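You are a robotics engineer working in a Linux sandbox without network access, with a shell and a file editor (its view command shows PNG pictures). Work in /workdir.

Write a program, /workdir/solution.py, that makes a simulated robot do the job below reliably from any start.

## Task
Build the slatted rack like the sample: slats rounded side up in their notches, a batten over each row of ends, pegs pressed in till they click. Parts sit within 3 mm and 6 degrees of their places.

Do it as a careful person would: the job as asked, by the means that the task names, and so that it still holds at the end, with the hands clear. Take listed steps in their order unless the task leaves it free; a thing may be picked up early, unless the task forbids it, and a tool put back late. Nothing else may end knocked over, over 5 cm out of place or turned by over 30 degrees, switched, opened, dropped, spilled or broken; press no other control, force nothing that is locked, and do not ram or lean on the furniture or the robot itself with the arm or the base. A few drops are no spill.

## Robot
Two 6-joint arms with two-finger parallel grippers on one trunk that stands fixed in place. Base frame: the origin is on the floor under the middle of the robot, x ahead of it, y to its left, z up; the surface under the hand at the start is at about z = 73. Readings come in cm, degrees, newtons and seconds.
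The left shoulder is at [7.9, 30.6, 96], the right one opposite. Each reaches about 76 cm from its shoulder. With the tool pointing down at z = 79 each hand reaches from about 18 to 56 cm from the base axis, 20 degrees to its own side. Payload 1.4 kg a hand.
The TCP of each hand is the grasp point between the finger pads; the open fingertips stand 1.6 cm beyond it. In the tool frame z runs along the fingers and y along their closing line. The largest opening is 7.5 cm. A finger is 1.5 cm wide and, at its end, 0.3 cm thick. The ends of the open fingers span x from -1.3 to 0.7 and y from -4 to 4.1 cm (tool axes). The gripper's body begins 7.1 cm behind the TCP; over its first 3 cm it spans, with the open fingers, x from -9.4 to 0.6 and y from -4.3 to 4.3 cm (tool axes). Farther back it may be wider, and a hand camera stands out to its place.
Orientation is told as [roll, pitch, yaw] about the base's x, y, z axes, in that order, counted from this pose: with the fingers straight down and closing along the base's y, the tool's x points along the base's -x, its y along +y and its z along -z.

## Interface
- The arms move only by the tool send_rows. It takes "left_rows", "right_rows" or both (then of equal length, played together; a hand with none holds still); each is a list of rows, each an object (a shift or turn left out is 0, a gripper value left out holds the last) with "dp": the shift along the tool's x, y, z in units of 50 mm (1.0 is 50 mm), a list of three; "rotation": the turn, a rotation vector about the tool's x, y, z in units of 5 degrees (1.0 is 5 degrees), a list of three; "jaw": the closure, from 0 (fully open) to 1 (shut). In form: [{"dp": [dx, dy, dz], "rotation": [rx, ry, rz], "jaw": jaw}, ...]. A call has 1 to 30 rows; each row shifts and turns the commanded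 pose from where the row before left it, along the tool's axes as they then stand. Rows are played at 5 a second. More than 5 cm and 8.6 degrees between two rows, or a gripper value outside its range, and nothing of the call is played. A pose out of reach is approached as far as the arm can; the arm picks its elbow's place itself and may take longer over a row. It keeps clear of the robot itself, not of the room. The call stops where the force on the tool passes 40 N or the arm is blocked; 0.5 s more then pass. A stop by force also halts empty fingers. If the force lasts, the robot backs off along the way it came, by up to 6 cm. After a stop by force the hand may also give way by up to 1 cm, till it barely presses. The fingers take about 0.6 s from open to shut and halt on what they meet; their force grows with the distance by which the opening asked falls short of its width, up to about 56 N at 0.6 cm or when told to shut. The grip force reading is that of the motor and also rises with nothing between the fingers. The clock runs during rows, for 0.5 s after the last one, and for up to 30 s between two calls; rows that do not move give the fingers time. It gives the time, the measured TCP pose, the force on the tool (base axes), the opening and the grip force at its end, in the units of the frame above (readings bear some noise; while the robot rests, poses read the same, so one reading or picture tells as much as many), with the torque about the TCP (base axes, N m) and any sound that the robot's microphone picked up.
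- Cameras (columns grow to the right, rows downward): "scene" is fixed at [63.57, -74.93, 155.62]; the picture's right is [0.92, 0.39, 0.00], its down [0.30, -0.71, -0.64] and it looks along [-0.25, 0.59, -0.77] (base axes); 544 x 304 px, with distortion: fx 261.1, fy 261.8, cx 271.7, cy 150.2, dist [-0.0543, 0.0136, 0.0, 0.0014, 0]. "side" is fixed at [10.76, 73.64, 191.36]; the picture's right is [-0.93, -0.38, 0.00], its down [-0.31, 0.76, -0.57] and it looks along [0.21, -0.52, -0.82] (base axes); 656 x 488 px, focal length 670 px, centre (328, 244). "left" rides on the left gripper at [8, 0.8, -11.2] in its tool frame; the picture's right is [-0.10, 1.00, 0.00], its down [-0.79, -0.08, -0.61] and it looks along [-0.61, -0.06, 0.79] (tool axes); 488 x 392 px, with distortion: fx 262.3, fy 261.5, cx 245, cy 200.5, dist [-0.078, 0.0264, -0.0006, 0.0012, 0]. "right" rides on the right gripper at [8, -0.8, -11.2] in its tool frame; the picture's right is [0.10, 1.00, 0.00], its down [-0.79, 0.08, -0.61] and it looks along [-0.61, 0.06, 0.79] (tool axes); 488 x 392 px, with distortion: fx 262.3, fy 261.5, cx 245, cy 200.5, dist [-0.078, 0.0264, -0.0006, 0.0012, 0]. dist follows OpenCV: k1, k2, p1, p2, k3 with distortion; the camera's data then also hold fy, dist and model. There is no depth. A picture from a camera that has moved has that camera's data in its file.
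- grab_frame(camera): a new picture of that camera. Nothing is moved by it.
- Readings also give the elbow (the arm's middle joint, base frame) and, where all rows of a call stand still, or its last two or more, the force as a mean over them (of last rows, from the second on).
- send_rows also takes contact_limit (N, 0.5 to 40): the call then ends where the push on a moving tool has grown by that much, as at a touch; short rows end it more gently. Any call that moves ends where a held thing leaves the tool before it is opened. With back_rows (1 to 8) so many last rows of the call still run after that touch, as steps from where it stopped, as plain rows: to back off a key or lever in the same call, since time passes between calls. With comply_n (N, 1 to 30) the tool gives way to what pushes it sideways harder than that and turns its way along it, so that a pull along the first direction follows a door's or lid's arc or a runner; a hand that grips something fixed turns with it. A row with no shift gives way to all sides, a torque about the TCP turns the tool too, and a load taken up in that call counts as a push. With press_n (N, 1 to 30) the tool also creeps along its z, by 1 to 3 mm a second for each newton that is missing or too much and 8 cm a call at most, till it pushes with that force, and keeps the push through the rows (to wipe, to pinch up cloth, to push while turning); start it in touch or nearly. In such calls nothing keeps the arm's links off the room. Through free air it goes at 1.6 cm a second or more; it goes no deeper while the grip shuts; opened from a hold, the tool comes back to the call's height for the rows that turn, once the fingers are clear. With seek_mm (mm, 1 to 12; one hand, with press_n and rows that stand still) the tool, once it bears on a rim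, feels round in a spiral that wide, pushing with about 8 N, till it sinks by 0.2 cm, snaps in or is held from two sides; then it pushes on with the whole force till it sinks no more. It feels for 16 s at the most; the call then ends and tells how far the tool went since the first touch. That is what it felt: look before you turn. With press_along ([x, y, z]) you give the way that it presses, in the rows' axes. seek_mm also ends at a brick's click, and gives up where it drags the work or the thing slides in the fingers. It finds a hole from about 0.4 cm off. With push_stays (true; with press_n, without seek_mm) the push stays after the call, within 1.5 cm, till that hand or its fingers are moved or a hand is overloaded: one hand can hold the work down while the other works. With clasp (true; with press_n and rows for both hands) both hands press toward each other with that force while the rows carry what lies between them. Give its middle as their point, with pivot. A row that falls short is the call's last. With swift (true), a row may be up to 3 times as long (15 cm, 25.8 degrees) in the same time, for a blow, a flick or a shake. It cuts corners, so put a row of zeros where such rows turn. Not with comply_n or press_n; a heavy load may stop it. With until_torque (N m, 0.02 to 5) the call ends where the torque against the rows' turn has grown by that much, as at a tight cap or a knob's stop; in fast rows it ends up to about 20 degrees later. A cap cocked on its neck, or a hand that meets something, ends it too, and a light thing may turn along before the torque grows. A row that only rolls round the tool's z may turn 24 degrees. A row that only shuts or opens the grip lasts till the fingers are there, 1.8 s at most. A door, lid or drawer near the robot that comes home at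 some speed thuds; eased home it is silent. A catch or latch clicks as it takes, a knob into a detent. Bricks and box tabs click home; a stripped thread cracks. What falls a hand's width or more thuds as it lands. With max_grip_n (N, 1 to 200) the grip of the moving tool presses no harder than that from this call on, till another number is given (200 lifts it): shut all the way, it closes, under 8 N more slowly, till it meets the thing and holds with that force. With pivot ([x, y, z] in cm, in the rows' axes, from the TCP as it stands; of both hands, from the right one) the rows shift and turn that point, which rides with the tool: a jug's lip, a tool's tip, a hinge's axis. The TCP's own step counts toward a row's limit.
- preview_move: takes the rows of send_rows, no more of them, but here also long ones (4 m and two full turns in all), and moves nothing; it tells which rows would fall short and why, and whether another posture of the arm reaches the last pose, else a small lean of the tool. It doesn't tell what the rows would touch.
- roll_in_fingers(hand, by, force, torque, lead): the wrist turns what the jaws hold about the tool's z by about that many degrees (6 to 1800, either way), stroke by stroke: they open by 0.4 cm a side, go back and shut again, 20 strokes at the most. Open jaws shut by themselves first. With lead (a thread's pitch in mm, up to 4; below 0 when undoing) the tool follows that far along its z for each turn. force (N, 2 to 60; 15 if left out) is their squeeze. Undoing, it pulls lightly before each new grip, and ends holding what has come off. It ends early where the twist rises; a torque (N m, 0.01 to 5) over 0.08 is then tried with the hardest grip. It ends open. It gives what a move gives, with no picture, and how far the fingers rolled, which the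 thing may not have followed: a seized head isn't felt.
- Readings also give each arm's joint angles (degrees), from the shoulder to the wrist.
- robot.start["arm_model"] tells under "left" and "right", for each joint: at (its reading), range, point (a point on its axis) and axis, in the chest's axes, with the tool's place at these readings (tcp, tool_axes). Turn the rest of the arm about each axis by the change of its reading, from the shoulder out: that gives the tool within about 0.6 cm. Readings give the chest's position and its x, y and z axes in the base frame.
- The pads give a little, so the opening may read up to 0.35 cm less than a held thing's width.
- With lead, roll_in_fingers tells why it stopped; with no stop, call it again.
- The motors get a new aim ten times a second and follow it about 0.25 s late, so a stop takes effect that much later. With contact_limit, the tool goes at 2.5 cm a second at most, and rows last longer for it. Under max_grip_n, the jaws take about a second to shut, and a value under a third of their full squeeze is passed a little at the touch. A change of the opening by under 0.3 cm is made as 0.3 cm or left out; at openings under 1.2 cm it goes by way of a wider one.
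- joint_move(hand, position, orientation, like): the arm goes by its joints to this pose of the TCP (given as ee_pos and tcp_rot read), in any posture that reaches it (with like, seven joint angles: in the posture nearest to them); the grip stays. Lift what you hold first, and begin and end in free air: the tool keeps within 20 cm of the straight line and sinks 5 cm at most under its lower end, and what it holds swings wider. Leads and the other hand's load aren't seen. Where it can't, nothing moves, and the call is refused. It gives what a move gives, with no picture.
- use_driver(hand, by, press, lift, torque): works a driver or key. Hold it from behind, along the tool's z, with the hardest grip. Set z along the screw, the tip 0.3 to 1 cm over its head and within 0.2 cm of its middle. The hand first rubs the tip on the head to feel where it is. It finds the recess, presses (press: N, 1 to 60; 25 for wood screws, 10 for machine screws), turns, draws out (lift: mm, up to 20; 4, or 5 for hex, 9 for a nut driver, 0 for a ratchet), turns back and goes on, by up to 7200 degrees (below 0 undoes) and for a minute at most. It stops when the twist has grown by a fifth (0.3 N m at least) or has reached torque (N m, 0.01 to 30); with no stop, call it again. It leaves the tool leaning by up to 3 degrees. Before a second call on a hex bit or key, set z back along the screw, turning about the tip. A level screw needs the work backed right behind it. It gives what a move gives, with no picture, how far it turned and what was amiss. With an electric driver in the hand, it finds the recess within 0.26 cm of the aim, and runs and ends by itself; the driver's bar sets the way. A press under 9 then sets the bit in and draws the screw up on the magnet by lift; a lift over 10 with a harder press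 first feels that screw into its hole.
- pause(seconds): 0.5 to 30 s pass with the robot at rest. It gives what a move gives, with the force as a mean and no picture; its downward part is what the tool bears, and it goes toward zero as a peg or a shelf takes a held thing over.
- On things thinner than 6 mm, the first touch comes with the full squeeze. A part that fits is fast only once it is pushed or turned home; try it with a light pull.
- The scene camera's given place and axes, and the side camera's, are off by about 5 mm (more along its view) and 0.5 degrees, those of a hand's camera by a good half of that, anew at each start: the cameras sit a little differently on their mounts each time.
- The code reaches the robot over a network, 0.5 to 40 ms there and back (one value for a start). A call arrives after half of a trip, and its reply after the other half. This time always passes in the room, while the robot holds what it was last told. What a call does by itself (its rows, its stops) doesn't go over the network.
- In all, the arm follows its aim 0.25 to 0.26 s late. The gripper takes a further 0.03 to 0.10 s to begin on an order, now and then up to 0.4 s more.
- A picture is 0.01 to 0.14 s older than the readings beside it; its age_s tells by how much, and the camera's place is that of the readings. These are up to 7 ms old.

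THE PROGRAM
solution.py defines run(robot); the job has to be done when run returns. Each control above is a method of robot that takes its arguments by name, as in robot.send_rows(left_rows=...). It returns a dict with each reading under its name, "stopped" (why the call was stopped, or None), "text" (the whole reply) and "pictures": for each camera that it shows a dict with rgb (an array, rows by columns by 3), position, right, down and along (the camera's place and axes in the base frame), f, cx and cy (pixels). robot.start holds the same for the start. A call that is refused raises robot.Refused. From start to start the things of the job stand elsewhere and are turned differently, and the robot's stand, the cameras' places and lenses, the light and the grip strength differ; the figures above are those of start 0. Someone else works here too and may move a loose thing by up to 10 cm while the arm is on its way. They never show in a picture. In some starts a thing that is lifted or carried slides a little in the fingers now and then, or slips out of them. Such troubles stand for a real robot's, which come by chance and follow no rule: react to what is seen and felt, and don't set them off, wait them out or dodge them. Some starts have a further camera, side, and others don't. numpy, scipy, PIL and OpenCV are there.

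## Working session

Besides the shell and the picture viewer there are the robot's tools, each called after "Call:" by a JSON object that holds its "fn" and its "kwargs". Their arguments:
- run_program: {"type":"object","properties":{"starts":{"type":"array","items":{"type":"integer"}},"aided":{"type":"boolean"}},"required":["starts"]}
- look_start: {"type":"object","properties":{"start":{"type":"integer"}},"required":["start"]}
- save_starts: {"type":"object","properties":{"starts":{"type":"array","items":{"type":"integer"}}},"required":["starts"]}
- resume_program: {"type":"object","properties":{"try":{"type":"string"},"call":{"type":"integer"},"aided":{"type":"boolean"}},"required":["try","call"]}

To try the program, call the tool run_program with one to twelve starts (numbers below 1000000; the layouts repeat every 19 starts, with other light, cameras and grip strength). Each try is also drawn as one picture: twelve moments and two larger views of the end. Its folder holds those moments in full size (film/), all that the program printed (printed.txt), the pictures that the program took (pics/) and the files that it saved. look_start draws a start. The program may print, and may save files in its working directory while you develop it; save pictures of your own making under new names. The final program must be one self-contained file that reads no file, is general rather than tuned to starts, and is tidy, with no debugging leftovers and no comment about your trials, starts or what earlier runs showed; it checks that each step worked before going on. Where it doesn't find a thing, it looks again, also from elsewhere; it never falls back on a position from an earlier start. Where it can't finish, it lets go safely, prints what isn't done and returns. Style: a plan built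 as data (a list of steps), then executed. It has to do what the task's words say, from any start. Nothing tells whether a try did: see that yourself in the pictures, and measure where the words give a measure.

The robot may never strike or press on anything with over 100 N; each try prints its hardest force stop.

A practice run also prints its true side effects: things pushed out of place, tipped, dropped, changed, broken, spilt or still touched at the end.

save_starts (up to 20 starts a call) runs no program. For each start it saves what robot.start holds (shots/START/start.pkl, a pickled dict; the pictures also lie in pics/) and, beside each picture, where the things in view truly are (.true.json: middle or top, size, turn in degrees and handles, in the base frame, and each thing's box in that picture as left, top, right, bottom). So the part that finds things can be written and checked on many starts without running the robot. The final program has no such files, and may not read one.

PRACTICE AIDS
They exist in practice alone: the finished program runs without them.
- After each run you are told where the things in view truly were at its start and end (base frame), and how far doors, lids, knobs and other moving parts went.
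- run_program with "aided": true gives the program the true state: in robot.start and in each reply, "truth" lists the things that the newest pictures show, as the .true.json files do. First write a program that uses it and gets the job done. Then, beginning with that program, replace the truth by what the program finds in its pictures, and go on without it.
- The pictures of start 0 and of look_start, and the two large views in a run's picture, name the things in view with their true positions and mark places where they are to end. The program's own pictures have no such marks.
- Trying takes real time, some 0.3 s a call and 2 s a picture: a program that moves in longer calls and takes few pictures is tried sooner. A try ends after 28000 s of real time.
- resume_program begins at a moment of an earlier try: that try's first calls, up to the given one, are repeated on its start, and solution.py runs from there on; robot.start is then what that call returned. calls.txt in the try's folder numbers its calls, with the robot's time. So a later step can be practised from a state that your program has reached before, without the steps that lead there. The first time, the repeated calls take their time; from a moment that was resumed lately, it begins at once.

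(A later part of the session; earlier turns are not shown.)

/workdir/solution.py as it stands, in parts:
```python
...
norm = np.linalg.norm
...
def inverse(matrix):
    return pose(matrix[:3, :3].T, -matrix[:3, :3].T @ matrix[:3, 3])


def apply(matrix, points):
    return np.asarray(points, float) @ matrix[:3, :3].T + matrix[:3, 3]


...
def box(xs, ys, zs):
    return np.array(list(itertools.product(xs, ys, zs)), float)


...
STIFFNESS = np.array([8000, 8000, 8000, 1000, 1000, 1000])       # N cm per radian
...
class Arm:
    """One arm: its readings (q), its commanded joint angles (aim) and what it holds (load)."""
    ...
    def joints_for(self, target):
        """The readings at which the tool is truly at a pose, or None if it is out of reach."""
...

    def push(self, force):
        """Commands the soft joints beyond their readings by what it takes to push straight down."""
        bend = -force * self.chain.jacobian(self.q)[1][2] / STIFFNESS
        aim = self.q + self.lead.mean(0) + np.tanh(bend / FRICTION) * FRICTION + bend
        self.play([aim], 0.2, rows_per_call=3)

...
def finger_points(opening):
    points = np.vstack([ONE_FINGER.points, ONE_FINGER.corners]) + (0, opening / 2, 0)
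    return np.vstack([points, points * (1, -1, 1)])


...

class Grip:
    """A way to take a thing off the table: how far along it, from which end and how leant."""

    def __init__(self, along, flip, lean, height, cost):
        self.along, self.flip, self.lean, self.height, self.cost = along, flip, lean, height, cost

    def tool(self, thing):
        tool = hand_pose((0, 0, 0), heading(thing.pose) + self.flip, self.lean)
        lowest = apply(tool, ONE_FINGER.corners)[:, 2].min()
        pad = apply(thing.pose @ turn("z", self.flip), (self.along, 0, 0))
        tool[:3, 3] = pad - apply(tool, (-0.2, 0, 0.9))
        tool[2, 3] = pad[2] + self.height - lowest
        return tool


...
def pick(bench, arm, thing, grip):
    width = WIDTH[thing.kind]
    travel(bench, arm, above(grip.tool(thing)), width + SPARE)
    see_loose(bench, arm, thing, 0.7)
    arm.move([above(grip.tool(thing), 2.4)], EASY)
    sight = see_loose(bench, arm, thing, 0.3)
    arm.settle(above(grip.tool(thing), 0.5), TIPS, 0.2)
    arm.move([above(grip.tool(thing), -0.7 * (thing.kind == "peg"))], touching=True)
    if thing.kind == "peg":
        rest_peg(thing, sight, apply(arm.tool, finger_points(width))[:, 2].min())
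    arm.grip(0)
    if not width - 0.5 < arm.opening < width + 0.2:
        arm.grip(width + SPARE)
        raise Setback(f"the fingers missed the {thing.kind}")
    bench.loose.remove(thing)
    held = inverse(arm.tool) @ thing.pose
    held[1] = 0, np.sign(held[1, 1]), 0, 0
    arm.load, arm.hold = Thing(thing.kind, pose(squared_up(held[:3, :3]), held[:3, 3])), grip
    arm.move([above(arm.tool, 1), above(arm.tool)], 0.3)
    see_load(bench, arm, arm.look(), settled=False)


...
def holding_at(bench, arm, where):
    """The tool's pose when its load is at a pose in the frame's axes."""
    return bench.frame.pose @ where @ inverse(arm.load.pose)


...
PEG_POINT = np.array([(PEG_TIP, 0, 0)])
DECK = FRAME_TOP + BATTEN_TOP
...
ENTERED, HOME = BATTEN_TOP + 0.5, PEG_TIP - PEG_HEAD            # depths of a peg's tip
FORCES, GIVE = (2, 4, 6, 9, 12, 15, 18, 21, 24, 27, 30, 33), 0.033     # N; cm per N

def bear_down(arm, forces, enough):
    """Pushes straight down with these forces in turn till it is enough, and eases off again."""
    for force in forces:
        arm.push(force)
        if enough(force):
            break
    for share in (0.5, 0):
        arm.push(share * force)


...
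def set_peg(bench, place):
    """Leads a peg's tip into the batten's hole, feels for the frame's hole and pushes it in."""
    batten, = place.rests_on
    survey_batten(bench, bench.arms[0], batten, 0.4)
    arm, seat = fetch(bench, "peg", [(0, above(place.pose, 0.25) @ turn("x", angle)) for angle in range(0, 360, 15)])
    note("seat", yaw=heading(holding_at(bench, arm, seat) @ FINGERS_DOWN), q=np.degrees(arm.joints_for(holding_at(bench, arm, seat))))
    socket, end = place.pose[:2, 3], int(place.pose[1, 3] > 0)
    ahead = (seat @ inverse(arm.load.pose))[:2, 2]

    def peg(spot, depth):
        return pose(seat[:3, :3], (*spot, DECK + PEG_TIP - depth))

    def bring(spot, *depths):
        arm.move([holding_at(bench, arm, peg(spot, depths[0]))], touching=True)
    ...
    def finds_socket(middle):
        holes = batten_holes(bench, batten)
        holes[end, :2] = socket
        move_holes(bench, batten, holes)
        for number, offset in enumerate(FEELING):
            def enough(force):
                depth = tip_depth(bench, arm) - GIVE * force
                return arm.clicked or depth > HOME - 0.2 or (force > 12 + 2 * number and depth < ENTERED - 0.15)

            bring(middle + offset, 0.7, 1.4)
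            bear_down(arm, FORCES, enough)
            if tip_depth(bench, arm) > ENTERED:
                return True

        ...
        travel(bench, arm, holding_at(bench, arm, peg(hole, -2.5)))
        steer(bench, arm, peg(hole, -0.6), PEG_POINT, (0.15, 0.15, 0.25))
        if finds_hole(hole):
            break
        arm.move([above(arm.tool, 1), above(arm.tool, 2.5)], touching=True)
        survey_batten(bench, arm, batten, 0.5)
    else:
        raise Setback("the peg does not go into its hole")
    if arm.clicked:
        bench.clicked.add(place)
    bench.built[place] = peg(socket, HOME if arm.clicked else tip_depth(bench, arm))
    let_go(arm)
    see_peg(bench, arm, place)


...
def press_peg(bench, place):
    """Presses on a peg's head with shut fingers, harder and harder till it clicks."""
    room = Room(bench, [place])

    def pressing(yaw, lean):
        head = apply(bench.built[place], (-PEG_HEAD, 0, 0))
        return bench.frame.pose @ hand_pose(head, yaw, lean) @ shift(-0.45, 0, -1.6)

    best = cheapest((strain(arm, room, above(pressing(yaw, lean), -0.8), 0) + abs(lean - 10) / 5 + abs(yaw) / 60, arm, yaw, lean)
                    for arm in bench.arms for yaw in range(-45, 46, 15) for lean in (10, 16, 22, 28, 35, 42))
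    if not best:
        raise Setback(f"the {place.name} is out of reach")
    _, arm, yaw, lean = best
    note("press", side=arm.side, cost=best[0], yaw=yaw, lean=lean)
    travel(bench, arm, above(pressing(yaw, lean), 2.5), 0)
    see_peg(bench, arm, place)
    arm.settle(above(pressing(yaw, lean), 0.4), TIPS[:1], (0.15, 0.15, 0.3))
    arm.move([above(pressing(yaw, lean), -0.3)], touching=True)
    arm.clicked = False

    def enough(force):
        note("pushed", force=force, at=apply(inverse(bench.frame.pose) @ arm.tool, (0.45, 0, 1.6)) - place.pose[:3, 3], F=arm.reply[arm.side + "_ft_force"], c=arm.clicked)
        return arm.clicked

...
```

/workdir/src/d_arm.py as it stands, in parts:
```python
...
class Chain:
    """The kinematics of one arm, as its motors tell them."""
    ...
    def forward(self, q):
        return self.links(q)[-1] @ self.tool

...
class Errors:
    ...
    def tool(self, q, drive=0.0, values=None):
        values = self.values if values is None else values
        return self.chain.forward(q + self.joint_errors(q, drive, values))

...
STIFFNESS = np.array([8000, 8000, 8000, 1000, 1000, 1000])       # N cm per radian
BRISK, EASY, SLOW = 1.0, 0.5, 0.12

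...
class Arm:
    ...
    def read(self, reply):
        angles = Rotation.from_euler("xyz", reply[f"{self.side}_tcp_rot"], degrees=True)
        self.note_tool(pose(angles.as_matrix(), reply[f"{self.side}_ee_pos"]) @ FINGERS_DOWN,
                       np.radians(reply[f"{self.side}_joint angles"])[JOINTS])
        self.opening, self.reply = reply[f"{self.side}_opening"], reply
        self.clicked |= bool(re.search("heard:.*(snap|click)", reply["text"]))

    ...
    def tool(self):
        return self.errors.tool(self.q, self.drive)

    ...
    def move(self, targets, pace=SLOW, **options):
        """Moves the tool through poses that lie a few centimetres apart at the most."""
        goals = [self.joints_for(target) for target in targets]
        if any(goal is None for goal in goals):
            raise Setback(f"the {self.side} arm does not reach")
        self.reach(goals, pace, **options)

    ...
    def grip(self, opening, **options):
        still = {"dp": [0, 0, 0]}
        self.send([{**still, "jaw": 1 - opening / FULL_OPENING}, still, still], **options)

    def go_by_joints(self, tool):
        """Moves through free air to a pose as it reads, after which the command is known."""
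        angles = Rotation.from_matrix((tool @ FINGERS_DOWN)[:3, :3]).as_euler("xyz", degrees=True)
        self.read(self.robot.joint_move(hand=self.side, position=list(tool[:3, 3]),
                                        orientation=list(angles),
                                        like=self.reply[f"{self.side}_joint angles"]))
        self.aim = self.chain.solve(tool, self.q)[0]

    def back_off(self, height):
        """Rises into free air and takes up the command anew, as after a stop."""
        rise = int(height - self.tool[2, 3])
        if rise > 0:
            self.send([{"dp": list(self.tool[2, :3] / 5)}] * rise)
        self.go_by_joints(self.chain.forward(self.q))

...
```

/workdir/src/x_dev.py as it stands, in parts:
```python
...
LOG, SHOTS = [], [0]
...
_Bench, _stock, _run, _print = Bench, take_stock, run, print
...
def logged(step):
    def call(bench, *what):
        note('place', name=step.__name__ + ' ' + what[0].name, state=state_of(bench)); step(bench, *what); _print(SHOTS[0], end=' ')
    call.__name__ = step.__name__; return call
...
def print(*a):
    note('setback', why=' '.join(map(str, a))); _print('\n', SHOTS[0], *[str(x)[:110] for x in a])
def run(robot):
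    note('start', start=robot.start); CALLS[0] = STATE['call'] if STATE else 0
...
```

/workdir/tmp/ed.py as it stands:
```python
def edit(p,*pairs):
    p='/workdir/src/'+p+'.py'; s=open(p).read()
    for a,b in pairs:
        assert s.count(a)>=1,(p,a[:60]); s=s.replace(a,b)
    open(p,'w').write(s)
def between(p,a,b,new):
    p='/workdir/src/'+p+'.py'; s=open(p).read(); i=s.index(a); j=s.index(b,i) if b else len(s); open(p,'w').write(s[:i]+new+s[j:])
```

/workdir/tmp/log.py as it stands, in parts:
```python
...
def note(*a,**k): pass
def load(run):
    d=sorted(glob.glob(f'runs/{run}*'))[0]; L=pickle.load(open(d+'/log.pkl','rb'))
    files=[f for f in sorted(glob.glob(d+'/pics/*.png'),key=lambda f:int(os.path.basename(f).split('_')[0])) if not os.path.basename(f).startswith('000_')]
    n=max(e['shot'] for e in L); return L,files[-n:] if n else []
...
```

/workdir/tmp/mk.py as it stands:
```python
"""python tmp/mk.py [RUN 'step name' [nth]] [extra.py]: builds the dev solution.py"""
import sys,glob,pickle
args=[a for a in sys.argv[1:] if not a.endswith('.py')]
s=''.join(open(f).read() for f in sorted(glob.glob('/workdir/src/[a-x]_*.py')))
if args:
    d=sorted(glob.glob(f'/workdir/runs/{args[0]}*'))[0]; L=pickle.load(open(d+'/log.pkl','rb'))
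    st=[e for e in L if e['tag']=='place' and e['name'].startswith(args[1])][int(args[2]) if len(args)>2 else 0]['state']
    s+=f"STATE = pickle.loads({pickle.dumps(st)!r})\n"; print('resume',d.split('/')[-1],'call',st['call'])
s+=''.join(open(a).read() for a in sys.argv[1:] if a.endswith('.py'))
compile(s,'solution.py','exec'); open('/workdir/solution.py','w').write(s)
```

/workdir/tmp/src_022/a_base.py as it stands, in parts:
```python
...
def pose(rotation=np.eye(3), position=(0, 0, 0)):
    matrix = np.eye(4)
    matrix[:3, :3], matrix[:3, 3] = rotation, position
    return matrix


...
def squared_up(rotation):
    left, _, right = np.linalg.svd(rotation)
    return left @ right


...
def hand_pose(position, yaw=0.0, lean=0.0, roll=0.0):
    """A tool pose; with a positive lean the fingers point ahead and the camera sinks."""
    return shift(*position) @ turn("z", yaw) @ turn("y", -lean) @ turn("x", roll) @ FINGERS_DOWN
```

```bash
cd /workdir; python tmp/log.py 024 list 9 70 tip tilt seat fetch peg pushed press | cut -c1-100 | sed 's/ F=\[[^,]*, [^,]*,/ Fz/' | awk '{ if ($2=="tip") printf "%s ", $3$4$5$7; else printf "\n%s\n", $0 }' | grep -v '^$'
```

```text
9 fetch side=right cost=5.0 along=-0.45 lean=30
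11 tilt tilt=-0.56 dz=0.09 at=[43.23, -41.87, 73.77]
12 seat yaw=-103.87 q=[-10.13, 78.25, 50.31, 48.73, 31.05, 91.88]
at=[0.03,0.03,-0.52]1.0] at=[0.21,0.03,-1.04]2.5] at=[0.16,0.06,-1.16]5.6] at=[0.16,0.03,-1.23]5.4] at=[0.05,0.0,-1.37]11.1] at=[-0.02,-0.01,-1.48]12.3] at=[0.0,0.01,-1.51]17.2] at=[0.24,-0.11,-0.96]0.5] at=[0.08,-0.03,-1.18]3.1] at=[-0.03,0.05,-1.67]3.8] at=[0.01,0.09,-1.87]5.4] at=[-0.05,0.1,-2.13]9.6] at=[-0.09,0.09,-2.29]10.2] at=[-0.2,0.19,-3.25]14.0] at=[0.09,0.05,-2.75]0.1] 
16 peg miss=[0.06, 0.04, 0.04]
17 fetch side=right cost=1.69 along=0.45 lean=-30
19 tilt tilt=10.66 dz=0.5 at=[27.15, -20.69, 73.95]
20 seat yaw=46.39 q=[35.97, 71.82, 43.52, 18.24, 82.41, -9.64]
at=[-0.12,0.15,-0.24]2.6] at=[-0.11,0.23,-0.29]2.3] at=[-0.34,-0.12,-0.38]1.1] at=[-0.38,0.01,-0.87]0.0] at=[-0.1,-0.06,-1.19]2.5] at=[-0.12,-0.09,-1.26]5.2] at=[-0.18,-0.18,-1.88]4.2] 
33 press side=left cost=3.09 yaw=-15 lean=22
34 peg miss=[0.18, -0.14, 1.02]
34 pushed force=2 at=[0.3, -0.25, 1.93] Fz 4.2] c=False
34 pushed force=4 at=[0.21, -0.19, 1.9] Fz 6.1] c=False
34 pushed force=6 at=[0.15, -0.17, 1.8] Fz 5.9] c=False
34 pushed force=9 at=[0.1, -0.16, 1.72] Fz 9.2] c=False
34 pushed force=12 at=[0.07, -0.12, 1.63] Fz 13.6] c=False
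34 pushed force=15 at=[-0.11, -0.01, 0.61] Fz 12.7] c=True
35 peg miss=[0.06, -0.03, 0.12]
36 fetch side=right cost=0.2 along=0.45 lean=-39
38 tilt tilt=-4.67 dz=0.69 at=[26.6, -10.39, 73.91]
39 seat yaw=90.64 q=[-4.65, 39.67, 102.87, 46.06, 42.6, -101.89]
at=[-0.05,-0.03,0.09]6.2] at=[-0.25,-0.44,0.11]6.2] at=[-0.03,0.2,-0.81]1.7] at=[0.01,0.3,-0.98]2.0] at=[-0.01,0.34,-1.19]3.1] at=[0.0,0.4,-1.63]5.1] at=[-0.02,0.46,-1.88]8.8] at=[-0.0,0.5,-2.58]9.4] at=[0.01,0.52,-2.93]15.4] at=[-0.01,0.29,-2.68]-0.9] 
42 peg miss=[-0.07, 0.01, -0.1]
45 tilt tilt=8.91 dz=0.3 at=[40.18, -35.69, 73.78]
46 fetch side=right cost=0.15 along=0.45 lean=-39
48 tilt tilt=9.32 dz=0.6 at=[35.83, -5.86, 74.16]
49 seat yaw=121.78 q=[41.07, 67.65, 44.26, 62.26, 53.51, -81.61]
at=[0.07,0.15,0.2]5.4] at=[-0.01,0.66,0.2]6.0] at=[-0.26,-0.0,-0.01]3.4] at=[-0.02,0.22,0.15]4.5] at=[0.19,0.56,0.1]4.3] at=[-0.56,0.08,0.12]3.8] at=[0.13,0.16,0.13]4.8] at=[0.05,0.31,0.13]5.4] at=[-0.15,-0.37,-0.88]0.9] at=[-0.16,-0.45,-0.95]1.7] at=[-0.18,-0.52,-1.28]3.3] at=[-0.19,-0.62,-1.72]5.2] at=[-0.19,-0.68,-1.98]10.0] at=[-0.09,-0.79,-2.95]10.6] at=[-0.27,-0.48,-2.69]0.9] 
60 peg miss=[0.09, 0.02, -0.06]
```

```bash
cd /workdir && python - <<'E'
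exec(open('/workdir/tmp/log.py').read().split("if __name__")[0])
for run,shots in (('024',(24,25)),('022',(39,))):
    L,files=load(run); st=[e for e in L if e['tag']=='start'][0]['start']
    ch=Chain(st['arm_model']['right'],pose(squared_up(np.array(st["chest axes"]).T), st["chest position"]))
    S=[e for e in L if e['tag']=='send' and e['shot'] in shots]
    i=[k for k,e in enumerate(S) if 'blocked' in str(e['text'])][0]
    for e in S[i-7:i+1]:
        b=ch.forward(e['q'])
        print(run,e['rows'],e['clock'],b[:3,3],None if e['aim'] is None else (ch.forward(e['aim'])[:3,3]-b[:3,3],np.degrees(e['aim']-e['q'])),np.degrees(e['q']).round(1),e['force'])
print(np.degrees(ch.limits))
L,_=load('024'); t=[(e['shot'],e['real']) for e in L if e['tag']=='look']; print([(a[0],int(b[1]-a[1])) for a,b in zip(t,t[1:]) if b[1]-a[1]>12])
E
python tmp/log.py 024 show 24 25 41 59 k=1 cols=2
```

```text
024 3 810.4 [58.67  9.76 80.53] (array([-1.01, -0.93, -2.68]), array([-0.07,  2.12, -0.44,  2.66,  0.38,  0.26])) [35.6 70.3 44.1 19.3 81.9 -9.3] [-4.7, -3.6, 1.9]
024 1 811.1 [58.6   9.86 80.43] (array([-0.94, -1.03, -2.58]), array([-0.22,  2.07, -0.58,  2.88,  0.22,  0.29])) [35.8 70.3 44.3 19.1 82.  -9.3] [-4.8, -2.0, 2.5]
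024 3 812.2 [58.57  9.84 80.38] (array([-2.06, -1.73, -4.58]), array([-0.08,  3.09,  0.3 ,  4.4 ,  0.44,  0.18])) [35.8 70.4 44.3 19.2 82.  -9.3] [-2.6, -2.8, 4.3]
024 2 813.1 [58.59  9.82 80.35] (array([-2.08, -1.71, -4.55]), array([-0.05,  3.05,  0.32,  4.42,  0.46,  0.2 ])) [35.7 70.4 44.2 19.2 82.  -9.3] [1.5, 0.5, 5.2]
024 3 814.2 [58.58  9.75 79.84] (array([-3.06, -2.46, -5.76]), array([-0.03,  3.57,  0.77,  6.47,  0.67,  0.25])) [35.7 70.9 44.4 18.8 82.  -9.3] [2.5, 2.0, 4.5]
024 1 814.9 [58.55  9.74 79.73] (array([-3.03, -2.45, -5.65]), array([-0.06,  3.61,  0.42,  6.79,  0.63,  0.3 ])) [35.7 70.8 44.7 18.5 82.  -9.3] [-0.3, -0.5, 4.2]
024 3 816.3 [58.56  9.7  79.59] (array([-4.67, -3.71, -8.4 ]), array([-0.05,  5.35,  1.51,  8.79,  0.92,  0.31])) [35.7 70.9 44.9 18.2 82.  -9.4] [-2.7, -1.9, 6.3]
024 3 817.9 [58.68  9.87 79.81] None [35.7 71.1 44.3 18.3 81.9 -9.2] [1.2, -0.4, 1.7]
022 19 884.7 [58.59  9.7  80.98] (array([ 0.16, -0.24, -0.45]), array([-0.4 ,  1.33, -1.88,  1.19, -0.7 , -0.47])) [ 33.3  72.3  39.2  24.   69.7 -21.5] [-4.7, -2.3, 0.9]
022 2 885.6 [58.7   9.56 80.95] (array([ 0.11, -0.16, -0.44]), array([-0.22,  1.21, -1.71,  1.08, -0.27, -0.33])) [ 33.2  72.4  39.   24.2  69.5 -21.7] [-4.2, -3.1, 0.1]
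022 4 886.9 [58.89 10.02 80.89] (array([-0.2 ,  0.06, -1.1 ]), array([ 0.16,  1.15, -0.15, -0.4 ,  0.1 ,  0.14])) [ 33.5  73.2  38.   23.5  69.9 -21.7] [0.7, -0.6, 0.7]
022 4 888.2 [58.71  9.87 80.41] (array([-0.89, -0.7 , -2.1 ]), array([ 0.05,  1.49, -0.12,  2.21,  0.49, -0.07])) [ 33.5  73.5  38.1  23.8  69.9 -21.6] [-1.7, -0.8, 2.5]
022 6 889.9 [58.68  9.83 80.26] (array([-1.98, -1.58, -4.27]), array([0.04, 2.9 , 0.12, 4.47, 0.96, 0.01])) [ 33.4  73.3  38.7  23.3  69.9 -21.6] [3.0, 2.3, 4.6]
022 4 891.2 [58.66  9.77 79.67] (array([-2.93, -2.3 , -5.46]), array([0.02, 3.08, 1.36, 5.81, 1.25, 0.29])) [ 33.4  73.9  38.7  23.1  70.  -21.9] [1.9, 0.4, 4.7]
022 7 893.1 [58.57  9.72 79.38] (array([-4.37, -3.48, -8.02]), array([-0.02,  5.26,  1.11,  8.61,  1.7 ,  0.02])) [ 33.5  73.8  39.7  22.3  70.1 -21.8] [1.0, 0.2, 11.0]
022 7 895.6 [58.73  9.92 79.15] None [ 33.5  74.2  39.7  21.2  69.8 -21.8] [1.8, -0.3, 2.8]
[[-148.  -88.    2.  -88.    2. -118.]
 [ 173.  118.  175.   88.  178.  118.]]
[(8, 28), (12, 20), (14, 18), (15, 201), (20, 20), (21, 20), (22, 119), (24, 12), (25, 92), (33, 24), (34, 90), (36, 12), (38, 12), (39, 32), (41, 120), (46, 37), (49, 16), (50, 22), (51, 123), (52, 23), (53, 24), (55, 165), (56, 18), (59, 131)]
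```

View /workdir/tmp/a.png

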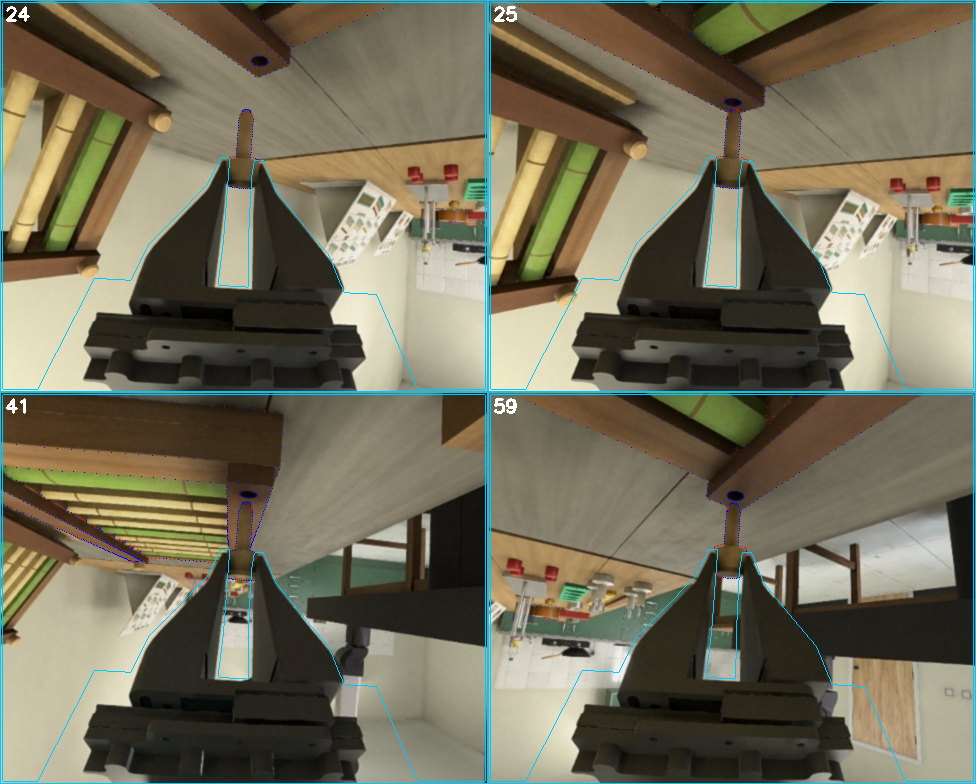

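```bash
cd /workdir && stat -c '%y %n' runs/008*/printed.txt runs/008*/solution.py runs/008*/pics/001* runs/007*/printed.txt runs/016*/printed.txt runs/015*/printed.txt| cut -c12-19,36-; python - <<'E'
exec(open('/workdir/tmp/ed.py').read())
edit('d_arm',
('''    def push(self, force):
        """Commands the soft joints beyond their readings by what it takes to push straight down."""
        bend = -force * self.chain.jacobian(self.q)[1][2] / STIFFNESS
''','''    def strength(self, q):
        """The hardest downward push in a posture for which the command stays near the hand."""
        jacobian = self.chain.jacobian(q)[1]
        bend = jacobian[2] / STIFFNESS
        return min(9.3 / norm(jacobian[:3] @ bend), 0.14 / abs(bend[:4]).max())

    def push(self, force):
        """Commands the soft joints beyond their readings by what it takes to push straight down."""
        bend = -force * self.chain.jacobian(self.q)[1][2] / STIFFNESS
'''))
edit('f_steps',
('''    for force in forces:
        arm.push(force)
        if enough(force):
            break
''','''    most = arm.strength(arm.q)
    for force in np.minimum(FORCES, most):
        arm.push(force)
        if enough(force) or force == most:
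            break
'''),('def bear_down(arm, forces, enough):','def bear_down(arm, enough):'),('bear_down(arm, FORCES, enough)','bear_down(arm, enough)'),
('with these forces in turn till','harder and harder till'),
('apply(arm.tool, finger_points(width))[:, 2].min())','apply(arm.tool, FINGER_ENDS)[:, 2].min())'),
('''

class Grip:''','''
FINGER_ENDS = box((-1.1, 0.6), [0], [1.6])


class Grip:'''),
('''note("seat", yaw''','''note("seat", strength=arm.strength(arm.joints_for(holding_at(bench, arm, seat))), flip=arm.hold.flip, yaw'''),
('''note("press", side''','''note("press", strength=arm.strength(arm.joints_for(pressing(yaw, lean))), side'''),
('''    if arm.clicked:
        bench.clicked.add(place)
''','''    note("home", clicked=arm.clicked, error=apply(inverse(arm.load.pose) @ inverse(arm.tool) @ bench.frame.pose, (*socket, DECK - HOME))[0:3] - PEG_POINT[0], tool=(inverse(arm.tool) @ bench.frame.pose)[:3, :3] @ (np.r_[socket, DECK - HOME] - apply(inverse(bench.frame.pose) @ arm.tool @ arm.load.pose, PEG_POINT)[0]))
    if arm.clicked:
        bench.clicked.add(place)
'''))
E
python - <<'E'
exec(open('/workdir/tmp/log.py').read().split("if __name__")[0])
L,_=load('024'); st=[e for e in L if e['tag']=='start'][0]['start']
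class A: pass
for side in ('right','left'):
  a=A(); a.chain=Chain(st['arm_model'][side],pose(squared_up(np.array(st["chest axes"]).T), st["chest position"]))
  for e in L:
    if e['tag']=='send' and e['side']==side and 'snap' in str(e['text']) or (e['tag']=='send' and e['side']==side and 'blocked' in str(e['text'])): print(side,e['shot'],round(Arm.strength(a,e['q']),1),e['force'], None if e['aim'] is None else norm(a.chain.forward(e['aim'])[:3,3]-a.chain.forward(e['q'])[:3,3]).round(1))
E
```

```text
08:39:52 runs/008_start1/printed.txt
08:40:10 runs/008_start14/printed.txt
08:39:51 runs/008_start2/printed.txt
08:39:48 runs/008_start6/printed.txt
08:39:51 runs/008_start9/printed.txt
08:39:51 runs/008_start1/solution.py
08:40:10 runs/008_start14/solution.py
08:39:51 runs/008_start2/solution.py
08:39:48 runs/008_start6/solution.py
08:39:50 runs/008_start9/solution.py
08:34:25 runs/007_start0/printed.txt
10:36:30 runs/016_start0/printed.txt
10:20:37 runs/015_start0/printed.txt
right 15 13.8 [-1.7, 1.7, 14.2] 9.9
right 25 8.8 [1.2, -0.4, 1.7] None
right 41 28.8 [-0.4, -0.4, 15.4] 5.1
right 59 17.7 [-2.2, -0.4, 10.6] 6.4
left 34 16.0 [-2.5, 1.0, 12.7] 8.5stat: cannot statx 'runs/008*/pics/001*': No such file or directory
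```

```bash
cd /workdir && cat > tmp/e2.py <<'E'
def run(robot):
    np.set_printoptions(precision=1, suppress=True)
    arm = Arm(robot, 'right')
    def show(tag):
        r = arm.reply; off = None if arm.aim is None else arm.chain.forward(arm.aim)[:3,3]-arm.chain.forward(arm.q)[:3,3]
        _print(tag, arm.tool[:3,3], 'F', r['right_ft_force'], '' if off is None else (off, round(norm(off),1), np.degrees(arm.aim-arm.q)), r['stopped'] or '')
    def down(x, y, lean):
        arm.go_by_joints(hand_pose((x, y, 86), 20, lean)); arm.grip(0)
        arm.move([hand_pose((x, y, z), 20, lean) for z in (83, 80, 77)], EASY); arm.move([hand_pose((x, y, 73.9), 20, lean)], touching=True)
    def up():
        if arm.aim is not None:
            for f in (8, 0): arm.push(f)
        arm.aim = None; arm.back_off(84)
    for x, y, lean in ((53, 3, 15), (50, -12, 10)):
        down(x, y, lean); _print('strength', arm.strength(arm.q))
        try:
            for f in range(6, 35, 3): arm.push(f); show(f)
        except Setback: show('stop')
        up()
    down(53, 3, 15)
    for n in (10, 20, 28, 28):
        arm.read(robot.send_rows(right_rows=[{'dp': [0, 0, 0]}] * 15, press_n=n, press_along=list(-arm.tool[2, :3]))); arm.aim = None; show(f'press_n {n}')
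        _print([l for l in arm.reply['text'].split('\n') if not l.startswith(('left', 'right', 'chest', 'clock'))])
    arm.read(robot.pause(seconds=1)); show('pause')
E
python tmp/mk.py tmp/e2.py
```

```text
(no output)
```

Call:
{"fn": "run_program", "kwargs": {"starts": [0], "aided": true}}

```text
start 0: the program crashed; ended at 0 s after 2 calls; force stops 0; side effects: none; picture: runs/025_start0/film.png
truly, at the start (base frame, cm): notched rack frame middle [50.8, -6.6, 74.5], turned -88.0 degrees; wide green slat middle [51.6, 21.9, 73.6], turned -88.0 degrees; narrow pale slat middle [45.5, 35.6, 73.6], turned -96.0 degrees; narrow pale slat middle [33.8, 22.1, 73.6], turned -41.0 degrees; narrow pale slat middle [54.7, 30.7, 73.6], turned -87.0 degrees; wide green slat middle [60.2, -40.8, 73.6], turned 99.0 degrees; narrow pale slat middle [52.8, 15.2, 73.6], turned -84.0 degrees; narrow pale slat middle [47.3, -27.0, 73.6], turned -89.0 degrees; narrow pale slat middle [57.1, -31.0, 73.6], turned -92.0 degrees; wide green slat middle [46.0, -50.6, 73.6], turned 100.0 degrees; dark batten middle [31.0, -5.0, 73.5], turned -90.0 degrees; dark batten middle [35.4, -5.4, 73.5], turned -89.0 degrees; wooden peg middle [44.2, -43.2, 73.9], turned -57.0 degrees; wooden peg middle [26.2, -9.4, 73.9], turned 102.0 degrees; wooden peg middle [25.9, -20.8, 73.7], turned 167.0 degrees; wooden peg middle [41.1, -35.1, 73.7], turned 52.0 degrees
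truly, at the end (base frame, cm): notched rack frame middle [50.8, -6.6, 74.5], turned -88.0 degrees; wide green slat middle [51.6, 21.9, 73.6], turned -88.0 degrees; narrow pale slat middle [45.5, 35.6, 73.6], turned -96.0 degrees; narrow pale slat middle [33.8, 22.1, 73.6], turned -41.0 degrees; narrow pale slat middle [54.7, 30.7, 73.6], turned -87.0 degrees; wide green slat middle [60.2, -40.8, 73.6], turned 99.0 degrees; narrow pale slat middle [52.8, 15.2, 73.6], turned -84.0 degrees; narrow pale slat middle [47.3, -27.0, 73.6], turned -89.0 degrees; narrow pale slat middle [57.1, -31.0, 73.6], turned -92.0 degrees; wide green slat middle [46.0, -50.6, 73.6], turned 100.0 degrees; dark batten middle [31.0, -5.0, 73.5], turned -90.0 degrees; dark batten middle [35.4, -5.4, 73.5], turned -89.0 degrees; wooden peg middle [44.2, -43.2, 73.9], turned -57.0 degrees; wooden peg middle [26.2, -9.4, 73.9], turned 102.0 degrees; wooden peg middle [25.9, -20.8, 73.7], turned 167.0 degrees; wooden peg middle [41.1, -35.1, 73.7], turned 52.0 degrees
Traceback (most recent call last):
  File "solution.py", line 1745, in run
    down(x, y, lean); _print('strength', arm.strength(arm.q))
    ~~~~^^^^^^^^^^^^
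  File "solution.py", line 1738, in down
    arm.go_by_joints(hand_pose((x, y, 86), 20, lean)); arm.grip(0)
    ~~~~~~~~~~~~~~~~^^^^^^^^^^^^^^^^^^^^^^^^^^^^^^^^^
  File "solution.py", line 709, in go_by_joints
    self.read(self.robot.joint_move(hand=self.side, position=list(tool[:3, 3]),
              ~~~~~~~~~~~~~~~~~~~~~^^^^^^^^^^^^^^^^^^^^^^^^^^^^^^^^^^^^^^^^^^^^
Refused: it found no way there; nothing moved
```

```bash
cd /workdir && cat runs/025*/printed.txt | cut -c1-210
```

```text
Traceback (most recent call last):
  File "solution.py", line 1745, in run
    down(x, y, lean); _print('strength', arm.strength(arm.q))
    ~~~~^^^^^^^^^^^^
  File "solution.py", line 1738, in down
    arm.go_by_joints(hand_pose((x, y, 86), 20, lean)); arm.grip(0)
    ~~~~~~~~~~~~~~~~^^^^^^^^^^^^^^^^^^^^^^^^^^^^^^^^^
  File "solution.py", line 709, in go_by_joints
    self.read(self.robot.joint_move(hand=self.side, position=list(tool[:3, 3]),
              ~~~~~~~~~~~~~~~~~~~~~^^^^^^^^^^^^^^^^^^^^^^^^^^^^^^^^^^^^^^^^^^^^
Refused: it found no way there; nothing moved
```

```bash
cd /workdir && sed -i 's/arm.go_by_joints(hand_pose((x, y, 86), 20, lean)); arm.grip(0)/arm.move([hand_pose((x, y, 86), 20, lean)], BRISK); arm.grip(0)/; s/^    def show(tag):/    arm.go_by_joints(parked(arm))\n    def show(tag):/; s/(53, 3, 15)/(52, 1, 22)/g; s/down(53, 3, 15)/down(52, 1, 22)/' tmp/e2.py && python tmp/mk.py tmp/e2.py
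```

```text
(no output)
```

Call:
{"fn": "run_program", "kwargs": {"starts": [0], "aided": true}}

```text
start 0: the program ran to its end; ended at 77 s after 50 calls; force stops 0; side effects: none; picture: runs/026_start0/film.png
truly, at the start (base frame, cm): notched rack frame middle [50.8, -6.6, 74.5], turned -88.0 degrees; wide green slat middle [51.6, 21.9, 73.6], turned -88.0 degrees; narrow pale slat middle [45.5, 35.6, 73.6], turned -96.0 degrees; narrow pale slat middle [33.8, 22.1, 73.6], turned -41.0 degrees; narrow pale slat middle [54.7, 30.7, 73.6], turned -87.0 degrees; wide green slat middle [60.2, -40.8, 73.6], turned 99.0 degrees; narrow pale slat middle [52.8, 15.2, 73.6], turned -84.0 degrees; narrow pale slat middle [47.3, -27.0, 73.6], turned -89.0 degrees; narrow pale slat middle [57.1, -31.0, 73.6], turned -92.0 degrees; wide green slat middle [46.0, -50.6, 73.6], turned 100.0 degrees; dark batten middle [31.0, -5.0, 73.5], turned -90.0 degrees; dark batten middle [35.4, -5.4, 73.5], turned -89.0 degrees; wooden peg middle [44.2, -43.2, 73.9], turned -57.0 degrees; wooden peg middle [26.2, -9.4, 73.9], turned 102.0 degrees; wooden peg middle [25.9, -20.8, 73.7], turned 167.0 degrees; wooden peg middle [41.1, -35.1, 73.7], turned 52.0 degrees
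truly, at the end (base frame, cm): notched rack frame middle [50.8, -6.6, 74.5], turned -88.0 degrees; wide green slat middle [51.6, 21.9, 73.6], turned -88.0 degrees; narrow pale slat middle [45.5, 35.6, 73.6], turned -96.0 degrees; narrow pale slat middle [33.8, 22.1, 73.6], turned -41.0 degrees; narrow pale slat middle [54.7, 30.7, 73.6], turned -87.0 degrees; wide green slat middle [60.2, -40.8, 73.6], turned 99.0 degrees; narrow pale slat middle [52.8, 15.2, 73.6], turned -84.0 degrees; narrow pale slat middle [47.3, -27.0, 73.6], turned -89.0 degrees; narrow pale slat middle [57.1, -31.0, 73.6], turned -92.0 degrees; wide green slat middle [46.0, -50.6, 73.6], turned 100.0 degrees; dark batten middle [31.0, -5.0, 73.5], turned -90.0 degrees; dark batten middle [35.4, -5.4, 73.5], turned -89.0 degrees; wooden peg middle [44.2, -43.2, 73.9], turned -57.0 degrees; wooden peg middle [26.2, -9.4, 73.9], turned 102.0 degrees; wooden peg middle [25.9, -20.8, 73.7], turned 167.0 degrees; wooden peg middle [41.1, -35.1, 73.7], turned 52.0 degrees
.2, -6.4]), np.float64(8.6), array([-0.2,  5.7,  2.8,  3.9, -0.5, -0. ])) 
15 [51.3  0.4 73.6] F [-2.2, -1.5, 16.5] (array([-5.8, -3.9, -7.5]), np.float64(10.3), array([-0.1,  6.9,  3.2,  4.9, -0.8, -0.1])) 
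18 [51.2  0.4 73.4] F [0.4, 1.6, 20.2] (array([-6.9, -4.5, -8.5]), np.float64(11.8), array([-0. ,  8. ,  3.7,  5.7, -0.7,  0. ])) 
21 [51.   0.3 73.3] F [-1.8, -1.6, 24.8] (array([-8. , -5.3, -9.5]), np.float64(13.5), array([-0.1,  8.9,  5. ,  5.7, -0.8, -0.1])) 
24 [50.9  0.3 73.2] F [-2.2, -0.9, 26.1] (array([ -9. ,  -6. , -10.3]), np.float64(15.0), array([-0.1, 10. ,  5.3,  6.7, -0.8, -0. ])) 
stop [51.6  0.6 73.9] F [0.9, 0.3, 5.9]  stopped in row 2 (right hand): the arm was blocked (hand on something outside); the commanded pose is now the measured one
strength 23.050322415573756
6 [ 49.9 -12.   73.9] F [-1.6, -0.3, 8.3] (array([-1.9, -0.8, -2.7]), np.float64(3.4), array([ 0. ,  2.8,  1.3,  0.2,  0. , -0.1])) 
9 [ 49.8 -12.   73.9] F [0.3, -0.6, 11.4] (array([-2.6, -1.1, -3.7]), np.float64(4.7), array([0.1, 3.9, 1.8, 0.4, 0.2, 0. ])) 
12 [ 49.8 -12.1  73.8] F [-1.4, 0.2, 14.3] (array([-3.3, -1.5, -4.6]), np.float64(5.8), array([-0.1,  4.8,  2.4,  0.3, -0. , -0.2])) 
15 [ 49.8 -12.1  73.8] F [0.1, 0.5, 17.8] (array([-4.1, -1.7, -5.4]), np.float64(7.0), array([ 0. ,  5.9,  2.7,  0.4,  0.1, -0. ])) 
18 [ 49.8 -12.1  73.7] F [-0.8, -0.4, 20.7] (array([-4.8, -2. , -6.3]), np.float64(8.2), array([ 0. ,  6.8,  3.4,  0.3,  0.2, -0. ])) 
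21 [ 49.7 -12.1  73.7] F [-1.5, -0.7, 22.2] (array([-5.5, -2.4, -7.1]), np.float64(9.3), array([-0.1,  7.8,  3.8,  0.2,  0.1, -0.1])) 
24 [ 49.5 -12.2  73.5] F [0.3, 0.3, 25.6] (array([-6.1, -2.6, -7.8]), np.float64(10.2), array([-0. ,  8.7,  4.1,  0.1,  0.2, -0.1])) 
27 [ 49.4 -12.2  73.4] F [1.5, 0.1, 29.1] (array([-6.8, -2.9, -8.5]), np.float64(11.3), array([-0.1,  9.7,  4.5, -0.1,  0.2, -0.1])) 
30 [ 49.2 -12.3  73. ] F [0.3, 0.7, 31.6] (array([-7.5, -3.1, -9. ]), np.float64(12.1), array([ 0. , 10.3,  5.1, -0.3,  0.1, -0.2])) 
stop [ 49.9 -12.   73.9] F [2.1, 0.5, 5.8]  stopped in row 2 (right hand): the arm was blocked (hand on something outside); the commanded pose is now the measured one
press_n 10 [52.   1.  73.8] F [-7.0, -2.8, 10.5]  
['stops so far: 2']
press_n 20 [52.   1.  73.6] F [-10.5, -6.0, 19.7]  
['stops so far: 2']
press_n 28 [52.   1.1 73.5] F [-14.0, -8.1, 27.8]  
['stops so far: 2']
press_n 28 [52.   1.  73.5] F [-14.8, -8.6, 28.9]  
['stops so far: 2']
pause [52.   1.  73.5] F [-13.5, -7.8, 27.6]
```

```bash
cd /workdir && python - <<'E'
exec(open('/workdir/tmp/ed.py').read())
edit('d_arm',
('''        """The hardest downward push in a posture for which the command stays near the hand."""
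        jacobian = self.chain.jacobian(q)[1]
        bend = jacobian[2] / STIFFNESS
        return min(9.3 / norm(jacobian[:3] @ bend), 0.14 / abs(bend[:4]).max())
''','''        """The hardest downward push in a posture that does not count as a blocked arm."""
        return MOST_BEND / abs(self.chain.jacobian(q)[1][2] / STIFFNESS)[:4].max()
'''),
('BRISK, EASY','MOST_BEND = 0.155                # radians\nBRISK, EASY'))
edit('x_dev',("_print('\\n', SHOTS[0], *[str(x)[:110] for x in a])","_print('|', SHOTS[0], *[str(x).replace('Setback:', '').replace('the ', '')[-200:].split('; commanded')[0].split('hand): ')[-1][:50] for x in a], end='| ')"),
("_print(SHOTS[0], end=' ')","pass"))
E
python tmp/mk.py
```

```text
(no output)
```

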